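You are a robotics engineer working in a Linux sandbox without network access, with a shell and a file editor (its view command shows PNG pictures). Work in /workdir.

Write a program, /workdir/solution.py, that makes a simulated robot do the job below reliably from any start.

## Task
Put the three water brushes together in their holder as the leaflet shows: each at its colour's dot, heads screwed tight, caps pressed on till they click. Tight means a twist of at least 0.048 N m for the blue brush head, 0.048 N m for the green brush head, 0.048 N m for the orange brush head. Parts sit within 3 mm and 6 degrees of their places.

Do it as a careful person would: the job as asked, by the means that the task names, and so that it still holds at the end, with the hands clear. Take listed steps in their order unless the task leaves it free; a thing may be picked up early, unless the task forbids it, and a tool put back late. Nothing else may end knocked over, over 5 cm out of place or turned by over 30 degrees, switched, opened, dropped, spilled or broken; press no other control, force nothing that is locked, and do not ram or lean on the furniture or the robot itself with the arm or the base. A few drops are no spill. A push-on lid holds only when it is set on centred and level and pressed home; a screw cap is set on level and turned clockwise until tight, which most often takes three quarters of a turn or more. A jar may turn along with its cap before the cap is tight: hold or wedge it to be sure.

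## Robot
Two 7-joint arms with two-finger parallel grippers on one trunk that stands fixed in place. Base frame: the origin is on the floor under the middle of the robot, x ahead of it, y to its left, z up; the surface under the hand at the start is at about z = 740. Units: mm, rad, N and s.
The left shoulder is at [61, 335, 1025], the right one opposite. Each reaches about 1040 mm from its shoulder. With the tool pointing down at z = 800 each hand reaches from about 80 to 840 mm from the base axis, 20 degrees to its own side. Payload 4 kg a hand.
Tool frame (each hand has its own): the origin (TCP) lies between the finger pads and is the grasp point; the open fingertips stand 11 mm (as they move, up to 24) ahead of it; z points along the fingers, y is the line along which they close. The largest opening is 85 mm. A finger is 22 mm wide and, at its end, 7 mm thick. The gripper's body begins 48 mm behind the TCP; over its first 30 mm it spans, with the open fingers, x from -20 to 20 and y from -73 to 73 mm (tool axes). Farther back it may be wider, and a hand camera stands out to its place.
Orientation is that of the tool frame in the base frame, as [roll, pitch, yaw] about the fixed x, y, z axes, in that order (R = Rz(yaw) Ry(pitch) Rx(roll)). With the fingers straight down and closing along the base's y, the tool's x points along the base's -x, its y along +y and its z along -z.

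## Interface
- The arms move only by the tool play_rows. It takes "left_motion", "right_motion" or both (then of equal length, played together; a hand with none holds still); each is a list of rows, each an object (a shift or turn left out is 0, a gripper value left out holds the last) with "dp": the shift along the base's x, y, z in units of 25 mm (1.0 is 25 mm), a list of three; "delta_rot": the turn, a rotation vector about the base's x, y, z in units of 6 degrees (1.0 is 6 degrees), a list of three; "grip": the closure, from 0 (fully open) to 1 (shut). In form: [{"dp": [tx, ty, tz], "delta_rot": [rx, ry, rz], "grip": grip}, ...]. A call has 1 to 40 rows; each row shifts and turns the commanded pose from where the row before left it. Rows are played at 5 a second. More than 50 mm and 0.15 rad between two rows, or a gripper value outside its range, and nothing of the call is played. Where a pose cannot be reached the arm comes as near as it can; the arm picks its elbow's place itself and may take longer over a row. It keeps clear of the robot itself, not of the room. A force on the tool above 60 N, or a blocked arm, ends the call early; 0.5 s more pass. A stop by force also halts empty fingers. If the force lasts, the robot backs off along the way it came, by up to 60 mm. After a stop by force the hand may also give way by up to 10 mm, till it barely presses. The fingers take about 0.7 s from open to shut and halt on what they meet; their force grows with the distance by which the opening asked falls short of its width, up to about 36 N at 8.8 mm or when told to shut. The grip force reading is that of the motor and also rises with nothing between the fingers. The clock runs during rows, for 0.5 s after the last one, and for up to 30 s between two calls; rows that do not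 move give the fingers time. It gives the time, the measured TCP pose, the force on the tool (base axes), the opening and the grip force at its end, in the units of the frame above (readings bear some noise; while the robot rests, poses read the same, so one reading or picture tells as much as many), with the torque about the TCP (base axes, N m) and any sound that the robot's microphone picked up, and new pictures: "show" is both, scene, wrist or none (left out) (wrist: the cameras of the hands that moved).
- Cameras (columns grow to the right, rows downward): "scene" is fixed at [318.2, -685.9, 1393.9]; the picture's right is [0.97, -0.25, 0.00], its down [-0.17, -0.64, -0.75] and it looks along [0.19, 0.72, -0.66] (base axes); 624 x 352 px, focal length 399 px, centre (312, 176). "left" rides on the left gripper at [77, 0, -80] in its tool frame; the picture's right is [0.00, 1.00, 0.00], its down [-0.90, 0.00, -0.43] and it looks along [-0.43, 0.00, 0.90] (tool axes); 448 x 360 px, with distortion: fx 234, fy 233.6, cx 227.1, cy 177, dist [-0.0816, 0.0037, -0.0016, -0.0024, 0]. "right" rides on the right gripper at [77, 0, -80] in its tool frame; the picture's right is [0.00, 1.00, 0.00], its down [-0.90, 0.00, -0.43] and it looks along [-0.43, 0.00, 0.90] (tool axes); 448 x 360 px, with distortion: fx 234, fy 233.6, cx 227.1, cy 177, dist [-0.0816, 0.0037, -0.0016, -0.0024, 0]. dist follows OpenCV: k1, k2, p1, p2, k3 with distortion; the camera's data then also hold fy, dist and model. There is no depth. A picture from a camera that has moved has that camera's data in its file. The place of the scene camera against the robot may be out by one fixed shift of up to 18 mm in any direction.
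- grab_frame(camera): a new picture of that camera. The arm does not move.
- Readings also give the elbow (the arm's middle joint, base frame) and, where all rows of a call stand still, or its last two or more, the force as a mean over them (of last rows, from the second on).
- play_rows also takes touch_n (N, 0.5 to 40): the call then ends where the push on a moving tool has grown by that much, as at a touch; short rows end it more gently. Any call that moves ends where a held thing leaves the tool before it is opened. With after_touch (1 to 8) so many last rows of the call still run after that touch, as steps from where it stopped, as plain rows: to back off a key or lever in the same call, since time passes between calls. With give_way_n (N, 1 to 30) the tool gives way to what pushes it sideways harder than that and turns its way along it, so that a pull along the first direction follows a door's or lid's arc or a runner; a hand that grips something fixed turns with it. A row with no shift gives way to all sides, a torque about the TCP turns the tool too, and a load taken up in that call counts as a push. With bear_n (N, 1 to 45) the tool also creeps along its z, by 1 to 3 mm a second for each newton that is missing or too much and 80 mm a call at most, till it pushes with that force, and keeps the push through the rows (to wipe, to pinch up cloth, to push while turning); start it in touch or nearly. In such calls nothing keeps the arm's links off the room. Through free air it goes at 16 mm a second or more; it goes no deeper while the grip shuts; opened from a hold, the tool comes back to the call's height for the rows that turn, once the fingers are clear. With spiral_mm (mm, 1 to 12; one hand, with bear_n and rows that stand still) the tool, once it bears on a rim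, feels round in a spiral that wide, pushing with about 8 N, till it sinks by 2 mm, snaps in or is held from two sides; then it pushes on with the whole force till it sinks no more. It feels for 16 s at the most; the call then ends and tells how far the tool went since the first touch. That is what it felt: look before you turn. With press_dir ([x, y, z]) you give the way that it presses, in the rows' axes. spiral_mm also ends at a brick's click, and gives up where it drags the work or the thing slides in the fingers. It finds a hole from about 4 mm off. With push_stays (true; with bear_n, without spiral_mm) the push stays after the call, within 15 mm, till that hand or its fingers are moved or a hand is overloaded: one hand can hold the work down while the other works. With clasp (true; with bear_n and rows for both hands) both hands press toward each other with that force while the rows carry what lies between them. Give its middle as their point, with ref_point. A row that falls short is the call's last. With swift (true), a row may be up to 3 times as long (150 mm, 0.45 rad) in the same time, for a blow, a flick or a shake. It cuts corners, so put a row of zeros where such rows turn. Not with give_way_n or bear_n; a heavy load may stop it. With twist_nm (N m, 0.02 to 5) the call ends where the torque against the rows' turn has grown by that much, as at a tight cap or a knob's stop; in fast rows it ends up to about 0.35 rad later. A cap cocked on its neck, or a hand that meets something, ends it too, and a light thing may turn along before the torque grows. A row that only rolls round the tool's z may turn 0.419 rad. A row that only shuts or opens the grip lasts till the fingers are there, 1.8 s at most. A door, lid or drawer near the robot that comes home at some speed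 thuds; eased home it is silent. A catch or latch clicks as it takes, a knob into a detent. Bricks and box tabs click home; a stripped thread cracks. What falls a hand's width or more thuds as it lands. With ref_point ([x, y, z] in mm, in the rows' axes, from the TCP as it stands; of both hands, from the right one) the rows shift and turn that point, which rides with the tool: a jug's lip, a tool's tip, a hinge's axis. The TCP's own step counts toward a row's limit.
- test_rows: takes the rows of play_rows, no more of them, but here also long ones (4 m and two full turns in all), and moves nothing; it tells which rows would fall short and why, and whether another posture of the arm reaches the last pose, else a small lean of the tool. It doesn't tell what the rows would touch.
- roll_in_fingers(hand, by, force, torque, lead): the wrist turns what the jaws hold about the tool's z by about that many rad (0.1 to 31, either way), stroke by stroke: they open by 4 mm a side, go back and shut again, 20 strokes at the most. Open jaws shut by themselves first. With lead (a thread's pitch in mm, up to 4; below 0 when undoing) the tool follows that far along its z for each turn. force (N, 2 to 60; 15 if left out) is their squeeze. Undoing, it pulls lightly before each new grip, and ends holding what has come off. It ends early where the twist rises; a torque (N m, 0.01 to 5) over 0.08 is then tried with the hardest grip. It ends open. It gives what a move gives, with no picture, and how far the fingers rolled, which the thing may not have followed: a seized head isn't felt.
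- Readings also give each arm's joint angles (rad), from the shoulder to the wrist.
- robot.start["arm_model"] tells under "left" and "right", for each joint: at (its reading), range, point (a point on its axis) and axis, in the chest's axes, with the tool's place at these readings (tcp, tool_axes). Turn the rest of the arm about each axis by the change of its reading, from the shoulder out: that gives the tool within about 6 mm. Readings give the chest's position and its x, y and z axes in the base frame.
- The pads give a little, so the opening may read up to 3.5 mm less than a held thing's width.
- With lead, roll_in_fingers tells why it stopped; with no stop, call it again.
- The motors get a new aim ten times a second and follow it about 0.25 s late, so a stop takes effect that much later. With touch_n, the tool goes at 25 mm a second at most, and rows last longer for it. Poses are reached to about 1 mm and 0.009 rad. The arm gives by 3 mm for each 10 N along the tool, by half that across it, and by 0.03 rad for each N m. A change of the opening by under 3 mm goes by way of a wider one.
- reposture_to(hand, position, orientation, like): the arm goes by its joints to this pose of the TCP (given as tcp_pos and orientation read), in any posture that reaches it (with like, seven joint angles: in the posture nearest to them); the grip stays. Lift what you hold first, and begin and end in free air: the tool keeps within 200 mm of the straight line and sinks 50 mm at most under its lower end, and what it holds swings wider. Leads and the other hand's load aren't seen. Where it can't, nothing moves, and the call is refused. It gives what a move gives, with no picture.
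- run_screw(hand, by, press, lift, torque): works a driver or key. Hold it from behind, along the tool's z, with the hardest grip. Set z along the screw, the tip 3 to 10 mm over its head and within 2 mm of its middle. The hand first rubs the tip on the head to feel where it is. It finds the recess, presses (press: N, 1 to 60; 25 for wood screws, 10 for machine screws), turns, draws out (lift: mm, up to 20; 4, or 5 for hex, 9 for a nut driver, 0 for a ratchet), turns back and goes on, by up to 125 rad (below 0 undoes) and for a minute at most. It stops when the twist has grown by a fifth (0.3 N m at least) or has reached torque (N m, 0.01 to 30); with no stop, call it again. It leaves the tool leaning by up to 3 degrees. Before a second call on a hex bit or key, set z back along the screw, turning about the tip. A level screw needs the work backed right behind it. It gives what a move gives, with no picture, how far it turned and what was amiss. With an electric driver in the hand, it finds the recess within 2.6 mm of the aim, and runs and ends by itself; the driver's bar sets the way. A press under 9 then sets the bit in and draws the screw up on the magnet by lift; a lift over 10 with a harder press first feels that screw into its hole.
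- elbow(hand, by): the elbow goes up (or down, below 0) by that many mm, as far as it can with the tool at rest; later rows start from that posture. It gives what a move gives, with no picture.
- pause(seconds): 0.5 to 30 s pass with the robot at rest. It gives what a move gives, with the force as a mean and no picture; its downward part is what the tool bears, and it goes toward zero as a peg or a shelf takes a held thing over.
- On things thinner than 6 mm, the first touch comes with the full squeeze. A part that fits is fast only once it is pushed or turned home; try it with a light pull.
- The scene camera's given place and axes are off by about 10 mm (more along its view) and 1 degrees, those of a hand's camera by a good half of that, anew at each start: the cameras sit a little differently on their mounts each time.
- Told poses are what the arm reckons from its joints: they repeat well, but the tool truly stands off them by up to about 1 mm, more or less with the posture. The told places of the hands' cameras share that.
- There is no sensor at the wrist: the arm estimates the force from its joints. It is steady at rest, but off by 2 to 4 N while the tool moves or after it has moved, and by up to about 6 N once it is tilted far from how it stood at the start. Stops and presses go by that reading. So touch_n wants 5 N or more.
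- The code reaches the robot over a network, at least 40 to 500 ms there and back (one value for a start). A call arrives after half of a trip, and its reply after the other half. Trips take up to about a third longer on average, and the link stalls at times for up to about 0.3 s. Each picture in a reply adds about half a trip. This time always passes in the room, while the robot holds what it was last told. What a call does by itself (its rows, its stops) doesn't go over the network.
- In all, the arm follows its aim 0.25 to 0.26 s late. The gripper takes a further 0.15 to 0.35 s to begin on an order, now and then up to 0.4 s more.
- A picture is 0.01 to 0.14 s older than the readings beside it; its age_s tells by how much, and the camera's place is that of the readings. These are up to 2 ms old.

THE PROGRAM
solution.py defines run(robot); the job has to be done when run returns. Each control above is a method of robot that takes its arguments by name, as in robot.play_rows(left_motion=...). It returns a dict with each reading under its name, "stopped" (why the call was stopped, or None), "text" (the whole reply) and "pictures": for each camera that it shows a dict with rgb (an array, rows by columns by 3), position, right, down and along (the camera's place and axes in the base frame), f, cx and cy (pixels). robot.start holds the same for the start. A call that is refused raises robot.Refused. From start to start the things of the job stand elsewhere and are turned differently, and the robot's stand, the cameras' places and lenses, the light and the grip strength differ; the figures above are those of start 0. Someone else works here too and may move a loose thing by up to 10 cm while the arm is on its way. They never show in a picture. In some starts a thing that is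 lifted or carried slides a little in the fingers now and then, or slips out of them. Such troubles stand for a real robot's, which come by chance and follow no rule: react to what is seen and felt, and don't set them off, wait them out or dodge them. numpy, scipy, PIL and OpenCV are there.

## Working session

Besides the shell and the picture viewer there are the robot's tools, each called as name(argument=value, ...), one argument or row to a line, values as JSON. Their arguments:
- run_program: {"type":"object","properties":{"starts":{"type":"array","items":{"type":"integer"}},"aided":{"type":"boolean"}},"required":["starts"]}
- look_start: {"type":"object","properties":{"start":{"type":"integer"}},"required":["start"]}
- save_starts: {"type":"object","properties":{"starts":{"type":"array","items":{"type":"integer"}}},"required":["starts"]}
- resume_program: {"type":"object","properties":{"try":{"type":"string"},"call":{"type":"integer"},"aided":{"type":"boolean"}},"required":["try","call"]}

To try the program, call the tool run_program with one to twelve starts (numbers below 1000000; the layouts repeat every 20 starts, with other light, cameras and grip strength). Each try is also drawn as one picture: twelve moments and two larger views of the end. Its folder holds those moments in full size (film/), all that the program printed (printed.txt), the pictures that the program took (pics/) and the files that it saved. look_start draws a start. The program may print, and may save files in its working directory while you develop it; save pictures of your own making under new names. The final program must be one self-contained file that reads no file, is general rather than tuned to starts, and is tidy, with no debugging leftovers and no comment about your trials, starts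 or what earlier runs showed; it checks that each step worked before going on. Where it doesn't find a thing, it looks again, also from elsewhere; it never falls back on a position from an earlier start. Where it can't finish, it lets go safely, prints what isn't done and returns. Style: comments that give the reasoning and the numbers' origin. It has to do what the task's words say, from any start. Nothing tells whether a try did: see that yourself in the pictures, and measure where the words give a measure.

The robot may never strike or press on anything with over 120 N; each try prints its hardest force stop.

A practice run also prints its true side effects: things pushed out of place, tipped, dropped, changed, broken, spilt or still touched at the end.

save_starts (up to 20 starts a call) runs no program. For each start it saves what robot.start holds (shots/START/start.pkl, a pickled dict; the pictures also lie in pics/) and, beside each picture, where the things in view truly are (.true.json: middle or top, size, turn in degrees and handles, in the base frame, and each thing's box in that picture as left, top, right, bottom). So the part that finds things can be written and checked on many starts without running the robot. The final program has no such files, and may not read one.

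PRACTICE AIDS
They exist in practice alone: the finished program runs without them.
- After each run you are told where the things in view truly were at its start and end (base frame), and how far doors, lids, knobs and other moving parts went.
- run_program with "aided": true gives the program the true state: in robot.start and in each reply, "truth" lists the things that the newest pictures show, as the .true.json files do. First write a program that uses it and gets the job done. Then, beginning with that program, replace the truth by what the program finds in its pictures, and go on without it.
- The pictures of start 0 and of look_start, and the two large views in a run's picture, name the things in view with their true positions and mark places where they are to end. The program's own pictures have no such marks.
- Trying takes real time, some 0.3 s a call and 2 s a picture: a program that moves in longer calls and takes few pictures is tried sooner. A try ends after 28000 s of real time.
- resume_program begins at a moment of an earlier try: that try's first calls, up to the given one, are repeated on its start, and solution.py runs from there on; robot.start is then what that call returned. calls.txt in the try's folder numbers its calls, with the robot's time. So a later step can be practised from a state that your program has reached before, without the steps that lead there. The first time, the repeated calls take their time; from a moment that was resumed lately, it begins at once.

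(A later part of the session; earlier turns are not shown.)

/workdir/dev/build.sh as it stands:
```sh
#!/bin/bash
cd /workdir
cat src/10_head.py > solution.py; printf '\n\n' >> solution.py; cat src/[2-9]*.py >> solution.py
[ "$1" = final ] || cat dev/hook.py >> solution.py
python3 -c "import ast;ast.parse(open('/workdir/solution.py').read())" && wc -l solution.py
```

run_program(
  starts=[80,81,82,84,89,90,92,93,94,95],
  aided=true,
)

```text
start 80: the program ran to its end; ended at 1399 s after 913 calls; force stops 0; side effects: none; picture: runs/019_start80/film.png
truly, at the start (base frame, mm): blue brush barrel middle [514.0, 210.0, 764.0], turned -90.0 degrees; green brush barrel middle [514.0, 280.0, 764.0], turned -90.0 degrees; orange brush barrel middle [514.0, 140.0, 764.0], turned -90.0 degrees; blue brush head middle [425.0, -373.0, 784.0], turned 124.0 degrees; blue brush cap middle [480.0, -232.0, 779.0], turned -74.0 degrees; green brush head middle [465.0, -200.0, 784.0], turned -90.0 degrees; green brush cap middle [536.0, -347.0, 779.0], turned 142.0 degrees; orange brush head middle [441.0, -305.0, 784.0], turned 77.0 degrees; orange brush cap middle [642.0, -192.0, 779.0], turned 71.0 degrees; brush holder middle [535.0, -30.0, 775.0], turned -90.0 degrees; drawing board middle [510.0, -30.0, 757.0], turned -90.0 degrees
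truly, at the end (base frame, mm): blue brush barrel middle [536.0, 30.0, 815.0], turned -90.0 degrees; green brush barrel middle [536.0, -30.0, 815.0], turned 90.0 degrees; orange brush barrel middle [535.0, -91.0, 815.0], turned -90.0 degrees; blue brush head middle [536.0, 30.0, 882.0], turned -157.0 degrees; blue brush cap middle [536.0, 30.0, 895.0], turned -65.0 degrees; green brush head middle [536.0, -30.0, 882.0], turned -53.0 degrees; green brush cap middle [536.0, -30.0, 895.0], turned 142.0 degrees; orange brush head middle [535.0, -91.0, 882.0], turned 162.0 degrees; orange brush cap middle [535.0, -91.0, 895.0], turned 116.0 degrees; brush holder middle [535.0, -30.0, 775.0], turned -90.0 degrees; drawing board middle [510.0, -30.0, 757.0], turned -90.0 degrees; water brush leaflet middle [813.0, -35.0, 873.0], turned -90.0 degrees
INJECT 6
1399 All three brushes are put together.

start 81: the program ran to its end; ended at 932 s after 538 calls; force stops 0; side effects: none; picture: runs/019_start81/film.png
truly, at the start (base frame, mm): blue brush barrel middle [464.0, 160.0, 764.0], turned -90.0 degrees; green brush barrel middle [464.0, 230.0, 764.0], turned -90.0 degrees; orange brush barrel middle [464.0, 90.0, 764.0], turned -90.0 degrees; blue brush head middle [370.0, -367.0, 784.0], turned -143.0 degrees; blue brush cap middle [463.0, -329.0, 779.0], turned 23.0 degrees; green brush head middle [343.0, -194.0, 784.0], turned -151.0 degrees; green brush cap middle [400.0, -398.0, 779.0], turned 79.0 degrees; orange brush head middle [351.0, -298.0, 784.0], turned 131.0 degrees; orange brush cap middle [510.0, -280.0, 779.0], turned 14.0 degrees; brush holder middle [485.0, -80.0, 775.0], turned -90.0 degrees; drawing board middle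 [460.0, -80.0, 757.0], turned -90.0 degrees; water brush leaflet middle [755.0, -80.0, 873.0], turned -90.0 degrees
truly, at the end (base frame, mm): blue brush barrel middle [486.0, -19.0, 815.0], turned -90.0 degrees; green brush barrel middle [485.0, -79.0, 815.0], turned -91.0 degrees; orange brush barrel middle [486.0, -139.0, 815.0], turned -91.0 degrees; blue brush head middle [486.0, -19.0, 882.0], turned -77.0 degrees; blue brush cap middle [486.0, -19.0, 895.0], turned 33.0 degrees; green brush head middle [485.0, -79.0, 882.0], turned -147.0 degrees; green brush cap middle [485.0, -79.0, 895.0], turned 57.0 degrees; orange brush head middle [486.0, -139.0, 882.0], turned 73.0 degrees; orange brush cap middle [486.0, -139.0, 895.0], turned 14.0 degrees; brush holder middle [486.0, -80.0, 775.0], turned -90.0 degrees; drawing board middle [460.0, -80.0, 757.0], turned -90.0 degrees; water brush leaflet middle [755.0, -80.0, 873.0], turned -90.0 degrees
INJECT 4
932 All three brushes are put together.

start 82: the program ran to its end; ended at 1332 s after 822 calls; force stops 0; side effects: none; picture: runs/019_start82/film.png
truly, at the start (base frame, mm): blue brush barrel middle [514.0, 210.0, 764.0], turned -90.0 degrees; green brush barrel middle [514.0, 280.0, 764.0], turned -90.0 degrees; orange brush barrel middle [514.0, 140.0, 764.0], turned -90.0 degrees; blue brush head middle [514.0, -287.0, 784.0], turned 135.0 degrees; blue brush cap middle [646.0, -262.0, 779.0], turned -65.0 degrees; green brush head middle [465.0, -147.0, 784.0], turned 124.0 degrees; green brush cap middle [571.0, -401.0, 779.0], turned 60.0 degrees; orange brush head middle [428.0, -267.0, 784.0], turned 157.0 degrees; orange brush cap middle [603.0, -224.0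, 779.0], turned -152.0 degrees; brush holder middle [535.0, -30.0, 775.0], turned -90.0 degrees; drawing board middle [510.0, -30.0, 757.0], turned -90.0 degrees; water brush leaflet middle [802.0, -31.0, 873.0], turned -92.0 degrees; blue painting shirt middle [801.0, -391.0, 778.0], its own corners (two of the hem, then the upper outer ends) [[778.0, -420.0, 745.0], [788.0, -362.0, 745.0], [769.0, -296.0, 745.0], [844.0, -441.0, 745.0]], the middle of its top edge [805.0, -356.0, 804.0], 18% lying open; washing basket middle [795.0, -380.0, 770.0], turned -90.0 degrees; yellow painting shirt middle [789.0, 331.0, 778.0], its own corners (two of the hem, then the upper outer ends) [[812.0, 361.0, 745.0], [802.0, 303.0, 745.0], [821.0, 237.0, 745.0], [746.0, 382.0, 745.0]], the middle of its top edge [785.0, 296.0, 804.0], 17% lying open; washing basket middle [795.0, 320.0, 770.0], turned -90.0 degrees
truly, at the end (base frame, mm): blue brush barrel middle [535.0, 31.0, 815.0], turned -90.0 degrees; green brush barrel middle [535.0, -29.0, 815.0], turned -91.0 degrees; orange brush barrel middle [535.0, -89.0, 815.0], turned -91.0 degrees; blue brush head middle [535.0, 31.0, 882.0], turned -177.0 degrees; blue brush cap middle [708.0, 24.0, 761.0], turned 29.0 degrees; green brush head middle [535.0, -29.0, 882.0], turned 55.0 degrees; green brush cap middle [535.0, -29.0, 895.0], turned 64.0 degrees; orange brush head middle [535.0, -89.0, 882.0], turned 152.0 degrees; orange brush cap middle [535.0, -89.0, 895.0], turned 50.0 degrees; brush holder middle [535.0, -29.0, 775.0], turned -90.0 degrees; drawing board middle [510.0, -30.0, 757.0], turned -90.0 degrees; water brush leaflet middle [802.0, -31.0, 873.0], turned -92.0 degrees
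INJECT 6
1332 Not done: blue cap.

start 84: the program ran to its end; ended at 1060 s after 672 calls; force stops 0; side effects: none; picture: runs/019_start84/film.png
truly, at the start (base frame, mm): blue brush barrel middle [415.0, 310.0, 764.0], turned -90.0 degrees; green brush barrel middle [415.0, 380.0, 764.0], turned -90.0 degrees; orange brush barrel middle [415.0, 240.0, 764.0], turned -90.0 degrees; blue brush head middle [278.0, -263.0, 784.0], turned -61.0 degrees; blue brush cap middle [428.0, -160.0, 779.0], turned -109.0 degrees; green brush head middle [370.0, -123.0, 784.0], turned -134.0 degrees; green brush cap middle [475.0, -299.0, 779.0], turned -177.0 degrees; orange brush head middle [318.0, -243.0, 784.0], turned -138.0 degrees; orange brush cap middle [487.0, -72.0, 779.0], turned -56.0 degrees; blue painting shirt middle [700.0, -291.0, 778.0], its own corners (two of the hem, then the upper outer ends) [[678.0, -321.0, 745.0], [688.0, -263.0, 745.0], [668.0, -196.0, 745.0], [744.0, -341.0, 745.0]], the middle of its top edge [705.0, -256.0, 804.0], 18% lying open; brush holder middle [435.0, 70.0, 775.0], turned -90.0 degrees; washing basket middle [695.0, -280.0, 770.0], turned -90.0 degrees; drawing board middle [410.0, 70.0, 757.0], turned -90.0 degrees; water brush leaflet middle [707.0, 64.0, 873.0], turned -90.0 degrees; yellow painting shirt middle [690.0, 431.0, 778.0], its own corners (two of the hem, then the upper outer ends) [[712.0, 461.0, 745.0], [702.0, 403.0, 745.0], [722.0, 336.0, 745.0], [646.0, 481.0, 745.0]], the middle of its top edge [685.0, 396.0, 804.0], 17% lying open; washing basket middle [695.0, 420.0, 770.0], turned -90.0 degrees
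truly, at the end (base frame, mm): blue brush barrel middle [435.0, 130.0, 815.0], turned 91.0 degrees; green brush barrel middle [435.0, 70.0, 815.0], turned -90.0 degrees; orange brush barrel middle [435.0, 10.0, 815.0], turned -91.0 degrees; blue brush head middle [435.0, 130.0, 882.0], turned -16.0 degrees; blue brush cap middle [435.0, 130.0, 895.0], turned -100.0 degrees; green brush head middle [435.0, 70.0, 882.0], turned -158.0 degrees; green brush cap middle [435.0, 70.0, 895.0], turned 134.0 degrees; orange brush head middle [435.0, 10.0, 882.0], turned -115.0 degrees; orange brush cap middle [435.0, 10.0, 895.0], turned -60.0 degrees; brush holder middle [434.0, 70.0, 775.0], turned -90.0 degrees; drawing board middle [410.0, 70.0, 757.0], turned -90.0 degrees; water brush leaflet middle [707.0, 64.0, 873.0], turned -90.0 degrees; yellow painting shirt middle [690.0, 431.0, 778.0], its own corners (two of the hem, then the upper outer ends) [[712.0, 461.0, 745.0], [702.0, 403.0, 745.0], [722.0, 336.0, 745.0], [646.0, 481.0, 745.0]], the middle of its top edge [685.0, 396.0, 804.0], 17% lying open; washing basket middle [695.0, 420.0, 770.0], turned -90.0 degrees
INJECT 8
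1060 All three brushes are put together.

start 89: the program ran to its end; ended at 953 s after 503 calls; force stops 0; side effects: none; picture: runs/019_start89/film.png
truly, at the start (base frame, mm): blue brush barrel middle [465.0, 310.0, 764.0], turned -90.0 degrees; green brush barrel middle [465.0, 380.0, 764.0], turned -90.0 degrees; orange brush barrel middle [465.0, 240.0, 764.0], turned -90.0 degrees; blue brush head middle [329.0, -216.0, 784.0], turned 7.0 degrees; blue brush cap middle [515.0, -170.0, 779.0], turned -90.0 degrees; green brush head middle [361.0, -6.0, 784.0], turned 109.0 degrees; green brush cap middle [434.0, -263.0, 779.0], turned -66.0 degrees; orange brush head middle [318.0, -120.0, 784.0], turned 105.0 degrees; orange brush cap middle [452.0, -102.0, 779.0], turned 162.0 degrees; brush holder middle [485.0, 70.0, 775.0], turned -90.0 degrees; drawing board middle [460.0, 70.0, 757.0], turned -90.0 degrees; water brush leaflet middle [755.0, 70.0, 873.0], turned -90.0 degrees; yellow painting shirt middle [740.0, 431.0, 778.0], its own corners (two of the hem, then the upper outer ends) [[762.0, 461.0, 745.0], [752.0, 403.0, 745.0], [772.0, 336.0, 745.0], [696.0, 481.0, 745.0]], the middle of its top edge [735.0, 396.0, 804.0], 17% lying open; washing basket middle [745.0, 420.0, 770.0], turned -90.0 degrees
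truly, at the end (base frame, mm): blue brush barrel middle [486.0, 131.0, 815.0], turned 90.0 degrees; green brush barrel middle [486.0, 71.0, 815.0], turned -91.0 degrees; orange brush barrel middle [486.0, 11.0, 815.0], turned 90.0 degrees; blue brush head middle [486.0, 131.0, 882.0], turned 9.0 degrees; blue brush cap middle [486.0, 131.0, 895.0], turned -98.0 degrees; green brush head middle [486.0, 71.0, 882.0], turned 108.0 degrees; green brush cap middle [486.0, 71.0, 895.0], turned -33.0 degrees; orange brush head middle [486.0, 11.0, 882.0], turned -171.0 degrees; orange brush cap middle [486.0, 11.0, 895.0], turned 177.0 degrees; brush holder middle [485.0, 71.0, 775.0], turned -90.0 degrees; drawing board middle [460.0, 70.0, 757.0], turned -90.0 degrees; water brush leaflet middle [755.0, 70.0, 873.0], turned -90.0 degrees
INJECT 6
953 All three brushes are put together.

start 90: the program ran to its end; ended at 1042 s after 620 calls; force stops 0; side effects: none; picture: runs/019_start90/film.png
truly, at the start (base frame, mm): blue brush barrel middle [414.0, 360.0, 764.0], turned -90.0 degrees; green brush barrel middle [414.0, 430.0, 764.0], turned -90.0 degrees; orange brush barrel middle [414.0, 290.0, 764.0], turned -90.0 degrees; blue brush head middle [283.0, -137.0, 784.0], turned -64.0 degrees; blue brush cap middle [410.0, -52.0, 779.0], turned -79.0 degrees; green brush head middle [339.0, 35.0, 784.0], turned 135.0 degrees; green brush cap middle [419.0, -150.0, 779.0], turned 147.0 degrees; orange brush head middle [279.0, -30.0, 784.0], turned -91.0 degrees; orange brush cap middle [488.0, -2.0, 779.0], turned 17.0 degrees; brush holder middle [435.0, 120.0, 775.0], turned -90.0 degrees; drawing board middle [410.0, 120.0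, 757.0], turned -90.0 degrees; yellow painting shirt middle [689.0, 481.0, 778.0], its own corners (two of the hem, then the upper outer ends) [[712.0, 511.0, 745.0], [702.0, 453.0, 745.0], [721.0, 387.0, 745.0], [646.0, 532.0, 745.0]], the middle of its top edge [685.0, 446.0, 804.0], 17% lying open; blue painting shirt middle [701.0, -241.0, 778.0], its own corners (two of the hem, then the upper outer ends) [[678.0, -271.0, 745.0], [688.0, -212.0, 745.0], [668.0, -146.0, 745.0], [744.0, -291.0, 745.0]], the middle of its top edge [705.0, -206.0, 804.0], 18% lying open; washing basket middle [695.0, 470.0, 770.0], turned -90.0 degrees; washing basket middle [695.0, -230.0, 770.0], turned -90.0 degrees; water brush leaflet middle [721.0, 122.0, 873.0], turned -88.0 degrees
truly, at the end (base frame, mm): blue brush barrel middle [436.0, 180.0, 815.0], turned -90.0 degrees; green brush barrel middle [435.0, 120.0, 815.0], turned 91.0 degrees; orange brush barrel middle [435.0, 61.0, 815.0], turned -90.0 degrees; blue brush head middle [388.0, 66.0, 765.0], turned -24.0 degrees; blue brush cap middle [410.0, -52.0, 779.0], turned -79.0 degrees; green brush head middle [435.0, 120.0, 882.0], turned -167.0 degrees; green brush cap middle [435.0, 120.0, 895.0], turned 148.0 degrees; orange brush head middle [435.0, 61.0, 882.0], turned -100.0 degrees; orange brush cap middle [435.0, 61.0, 895.0], turned 35.0 degrees; brush holder middle [435.0, 120.0, 775.0], turned -90.0 degrees; drawing board middle [410.0, 120.0, 757.0], turned -90.0 degrees; water brush leaflet middle [721.0, 122.0, 873.0], turned -88.0 degrees; yellow painting shirt middle [689.0, 481.0, 778.0], its own corners (two of the hem, then the upper outer ends) [[712.0, 511.0, 745.0], [702.0, 453.0, 745.0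], [721.0, 387.0, 745.0], [646.0, 532.0, 745.0]], the middle of its top edge [685.0, 446.0, 804.0], 17% lying open; washing basket middle [695.0, 470.0, 770.0], turned -90.0 degrees
INJECT 5
1042 Not done: blue head, blue cap.

start 92: the program ran to its end; ended at 1794 s after 1240 calls; force stops 0; side effects: brushes orange cap on the floor; picture: runs/019_start92/film.png
truly, at the start (base frame, mm): blue brush barrel middle [515.0, 310.0, 764.0], turned -90.0 degrees; green brush barrel middle [515.0, 380.0, 764.0], turned -90.0 degrees; orange brush barrel middle [515.0, 240.0, 764.0], turned -90.0 degrees; blue brush head middle [474.0, -214.0, 784.0], turned -84.0 degrees; blue brush cap middle [598.0, -142.0, 779.0], turned 146.0 degrees; green brush head middle [421.0, -93.0, 784.0], turned 69.0 degrees; green brush cap middle [626.0, -296.0, 779.0], turned 117.0 degrees; orange brush head middle [478.0, -133.0, 784.0], turned -14.0 degrees; orange brush cap middle [579.0, -113.0, 779.0], turned -95.0 degrees; brush holder middle [535.0, 70.0, 775.0], turned -90.0 degrees; drawing board middle [510.0, 70.0, 757.0], turned -90.0 degrees; blue painting shirt middle [800.0, -291.0, 778.0], its own corners (two of the hem, then the upper outer ends) [[778.0, -321.0, 745.0], [788.0, -263.0, 745.0], [768.0, -196.0, 745.0], [844.0, -341.0, 745.0]], the middle of its top edge [805.0, -256.0, 804.0], 18% lying open; washing basket middle [795.0, -280.0, 770.0], turned -90.0 degrees; water brush leaflet middle [810.0, 68.0, 873.0], turned -91.0 degrees
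truly, at the end (base frame, mm): blue brush barrel middle [535.0, 130.0, 815.0], turned -91.0 degrees; green brush barrel middle [535.0, 70.0, 815.0], turned -91.0 degrees; orange brush barrel middle [534.0, 10.0, 815.0], turned -91.0 degrees; blue brush head middle [535.0, 130.0, 882.0], turned -79.0 degrees; blue brush cap middle [544.0, 90.0, 813.0], turned 135.0 degrees; green brush head middle [535.0, 70.0, 882.0], turned 49.0 degrees; green brush cap middle [535.0, 70.0, 895.0], turned 115.0 degrees; orange brush head middle [534.0, 10.0, 882.0], turned -7.0 degrees; brush holder middle [535.0, 70.0, 775.0], turned -90.0 degrees; drawing board middle [510.0, 70.0, 757.0], turned -90.0 degrees; water brush leaflet middle [810.0, 68.0, 873.0], turned -91.0 degrees
INJECT 8
1794 Not done: orange cap, blue cap.

start 93: the program ran to its end; ended at 1819 s after 965 calls; force stops 0; side effects: none; picture: runs/019_start93/film.png
truly, at the start (base frame, mm): blue brush barrel middle [464.0, 210.0, 764.0], turned -90.0 degrees; green brush barrel middle [464.0, 280.0, 764.0], turned -90.0 degrees; orange brush barrel middle [464.0, 140.0, 764.0], turned -90.0 degrees; blue brush head middle [369.0, -360.0, 784.0], turned 116.0 degrees; blue brush cap middle [567.0, -261.0, 779.0], turned -155.0 degrees; green brush head middle [339.0, -222.0, 784.0], turned -50.0 degrees; green brush cap middle [529.0, -437.0, 747.0], turned 180.0 degrees; orange brush head middle [461.0, -310.0, 784.0], turned -50.0 degrees; orange brush cap middle [489.0, -163.0, 779.0], turned -54.0 degrees; brush holder middle [485.0, -30.0, 775.0], turned -90.0 degrees; drawing board middle [460.0, -30.0, 757.0], turned -90.0 degrees; yellow painting shirt middle [739.0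, 331.0, 778.0], its own corners (two of the hem, then the upper outer ends) [[762.0, 361.0, 745.0], [752.0, 303.0, 745.0], [771.0, 237.0, 745.0], [696.0, 382.0, 745.0]], the middle of its top edge [735.0, 296.0, 804.0], 17% lying open; washing basket middle [745.0, 320.0, 770.0], turned -90.0 degrees; water brush leaflet middle [804.0, -32.0, 873.0], turned -92.0 degrees; blue painting shirt middle [751.0, -391.0, 778.0], its own corners (two of the hem, then the upper outer ends) [[728.0, -421.0, 745.0], [738.0, -362.0, 745.0], [719.0, -296.0, 745.0], [794.0, -441.0, 745.0]], the middle of its top edge [755.0, -356.0, 804.0], 18% lying open; washing basket middle [745.0, -380.0, 770.0], turned -90.0 degrees
truly, at the end (base frame, mm): blue brush barrel middle [484.0, 31.0, 815.0], turned -90.0 degrees; green brush barrel middle [485.0, -29.0, 815.0], turned 90.0 degrees; orange brush barrel middle [485.0, -89.0, 815.0], turned -90.0 degrees; blue brush head middle [484.0, 31.0, 882.0], turned 169.0 degrees; blue brush cap middle [484.0, 31.0, 895.0], turned 172.0 degrees; green brush head middle [485.0, -29.0, 882.0], turned -39.0 degrees; green brush cap middle [485.0, -29.0, 895.0], turned -153.0 degrees; orange brush head middle [485.0, -89.0, 882.0], turned -46.0 degrees; orange brush cap middle [485.0, -89.0, 895.0], turned -34.0 degrees; brush holder middle [485.0, -30.0, 775.0], turned -90.0 degrees; drawing board middle [460.0, -30.0, 757.0], turned -90.0 degrees; water brush leaflet middle [804.0, -32.0, 873.0], turned -92.0 degrees
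INJECT 8
1818 All three brushes are put together.

start 94: the program ran to its end; ended at 1127 s after 646 calls; force stops 0; side effects: none; picture: runs/019_start94/film.png
truly, at the start (base frame, mm): blue brush barrel middle [514.0, 160.0, 764.0], turned -90.0 degrees; green brush barrel middle [514.0, 230.0, 764.0], turned -90.0 degrees; orange brush barrel middle [514.0, 90.0, 764.0], turned -90.0 degrees; blue brush head middle [505.0, -523.0, 747.0], turned 160.0 degrees; blue brush cap middle [504.0, -302.0, 779.0], turned -35.0 degrees; green brush head middle [418.0, -242.0, 784.0], turned -151.0 degrees; green brush cap middle [536.0, -370.0, 779.0], turned -109.0 degrees; orange brush head middle [448.0, -303.0, 784.0], turned 48.0 degrees; orange brush cap middle [630.0, -240.0, 779.0], turned -133.0 degrees; brush holder middle [535.0, -80.0, 775.0], turned -90.0 degrees; drawing board middle [510.0, -80.0, 757.0], turned -90.0 degrees; water brush leaflet middle [805.0, -80.0, 873.0], turned -90.0 degrees
truly, at the end (base frame, mm): blue brush barrel middle [536.0, -20.0, 815.0], turned -91.0 degrees; green brush barrel middle [536.0, -80.0, 815.0], turned -90.0 degrees; orange brush barrel middle [536.0, -140.0, 815.0], turned 89.0 degrees; blue brush head middle [536.0, -20.0, 882.0], turned 98.0 degrees; blue brush cap middle [536.0, -20.0, 895.0], turned -47.0 degrees; green brush head middle [536.0, -80.0, 882.0], turned -65.0 degrees; green brush cap middle [536.0, -80.0, 895.0], turned -88.0 degrees; orange brush head middle [536.0, -140.0, 882.0], turned -122.0 degrees; orange brush cap middle [536.0, -140.0, 895.0], turned -121.0 degrees; brush holder middle [536.0, -80.0, 775.0], turned -90.0 degrees; drawing board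 middle [510.0, -80.0, 757.0], turned -90.0 degrees; water brush leaflet middle [805.0, -80.0, 873.0], turned -90.0 degrees
INJECT 7
1127 All three brushes are put together.

start 95: the program ran to its end; ended at 1357 s after 986 calls; force stops 0; side effects: none; picture: runs/019_start95/film.png
truly, at the start (base frame, mm): blue brush barrel middle [565.0, 160.0, 764.0], turned -90.0 degrees; green brush barrel middle [565.0, 230.0, 764.0], turned -90.0 degrees; orange brush barrel middle [565.0, 90.0, 764.0], turned -90.0 degrees; blue brush head middle [536.0, -449.0, 784.0], turned -113.0 degrees; blue brush cap middle [688.0, -362.0, 779.0], turned -62.0 degrees; green brush head middle [525.0, -221.0, 784.0], turned 39.0 degrees; green brush cap middle [697.0, -404.0, 779.0], turned 56.0 degrees; orange brush head middle [483.0, -353.0, 784.0], turned 159.0 degrees; orange brush cap middle [673.0, -207.0, 779.0], turned 177.0 degrees; brush holder middle [585.0, -80.0, 775.0], turned -90.0 degrees; drawing board middle [560.0, -80.0, 757.0], turned -90.0 degrees
truly, at the end (base frame, mm): blue brush barrel middle [585.0, -19.0, 815.0], turned -91.0 degrees; green brush barrel middle [585.0, -79.0, 815.0], turned 90.0 degrees; orange brush barrel middle [737.0, -54.0, 762.0], turned -76.0 degrees; blue brush head middle [585.0, -19.0, 882.0], turned -12.0 degrees; blue brush cap middle [585.0, -19.0, 895.0], turned -84.0 degrees; green brush head middle [585.0, -79.0, 882.0], turned 77.0 degrees; green brush cap middle [585.0, -79.0, 895.0], turned 47.0 degrees; orange brush head middle [483.0, -353.0, 784.0], turned 159.0 degrees; orange brush cap middle [673.0, -207.0, 779.0], turned 177.0 degrees; brush holder middle [585.0, -79.0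, 775.0], turned -90.0 degrees; drawing board middle [560.0, -80.0, 757.0], turned -90.0 degrees; water brush leaflet middle [879.0, -75.0, 873.0], turned -90.0 degrees
INJECT 8
1357 Not done: orange barrel, orange head, orange cap.
```

```bash
cd /workdir; dev/build.sh
```

```text
1955 solution.py
```

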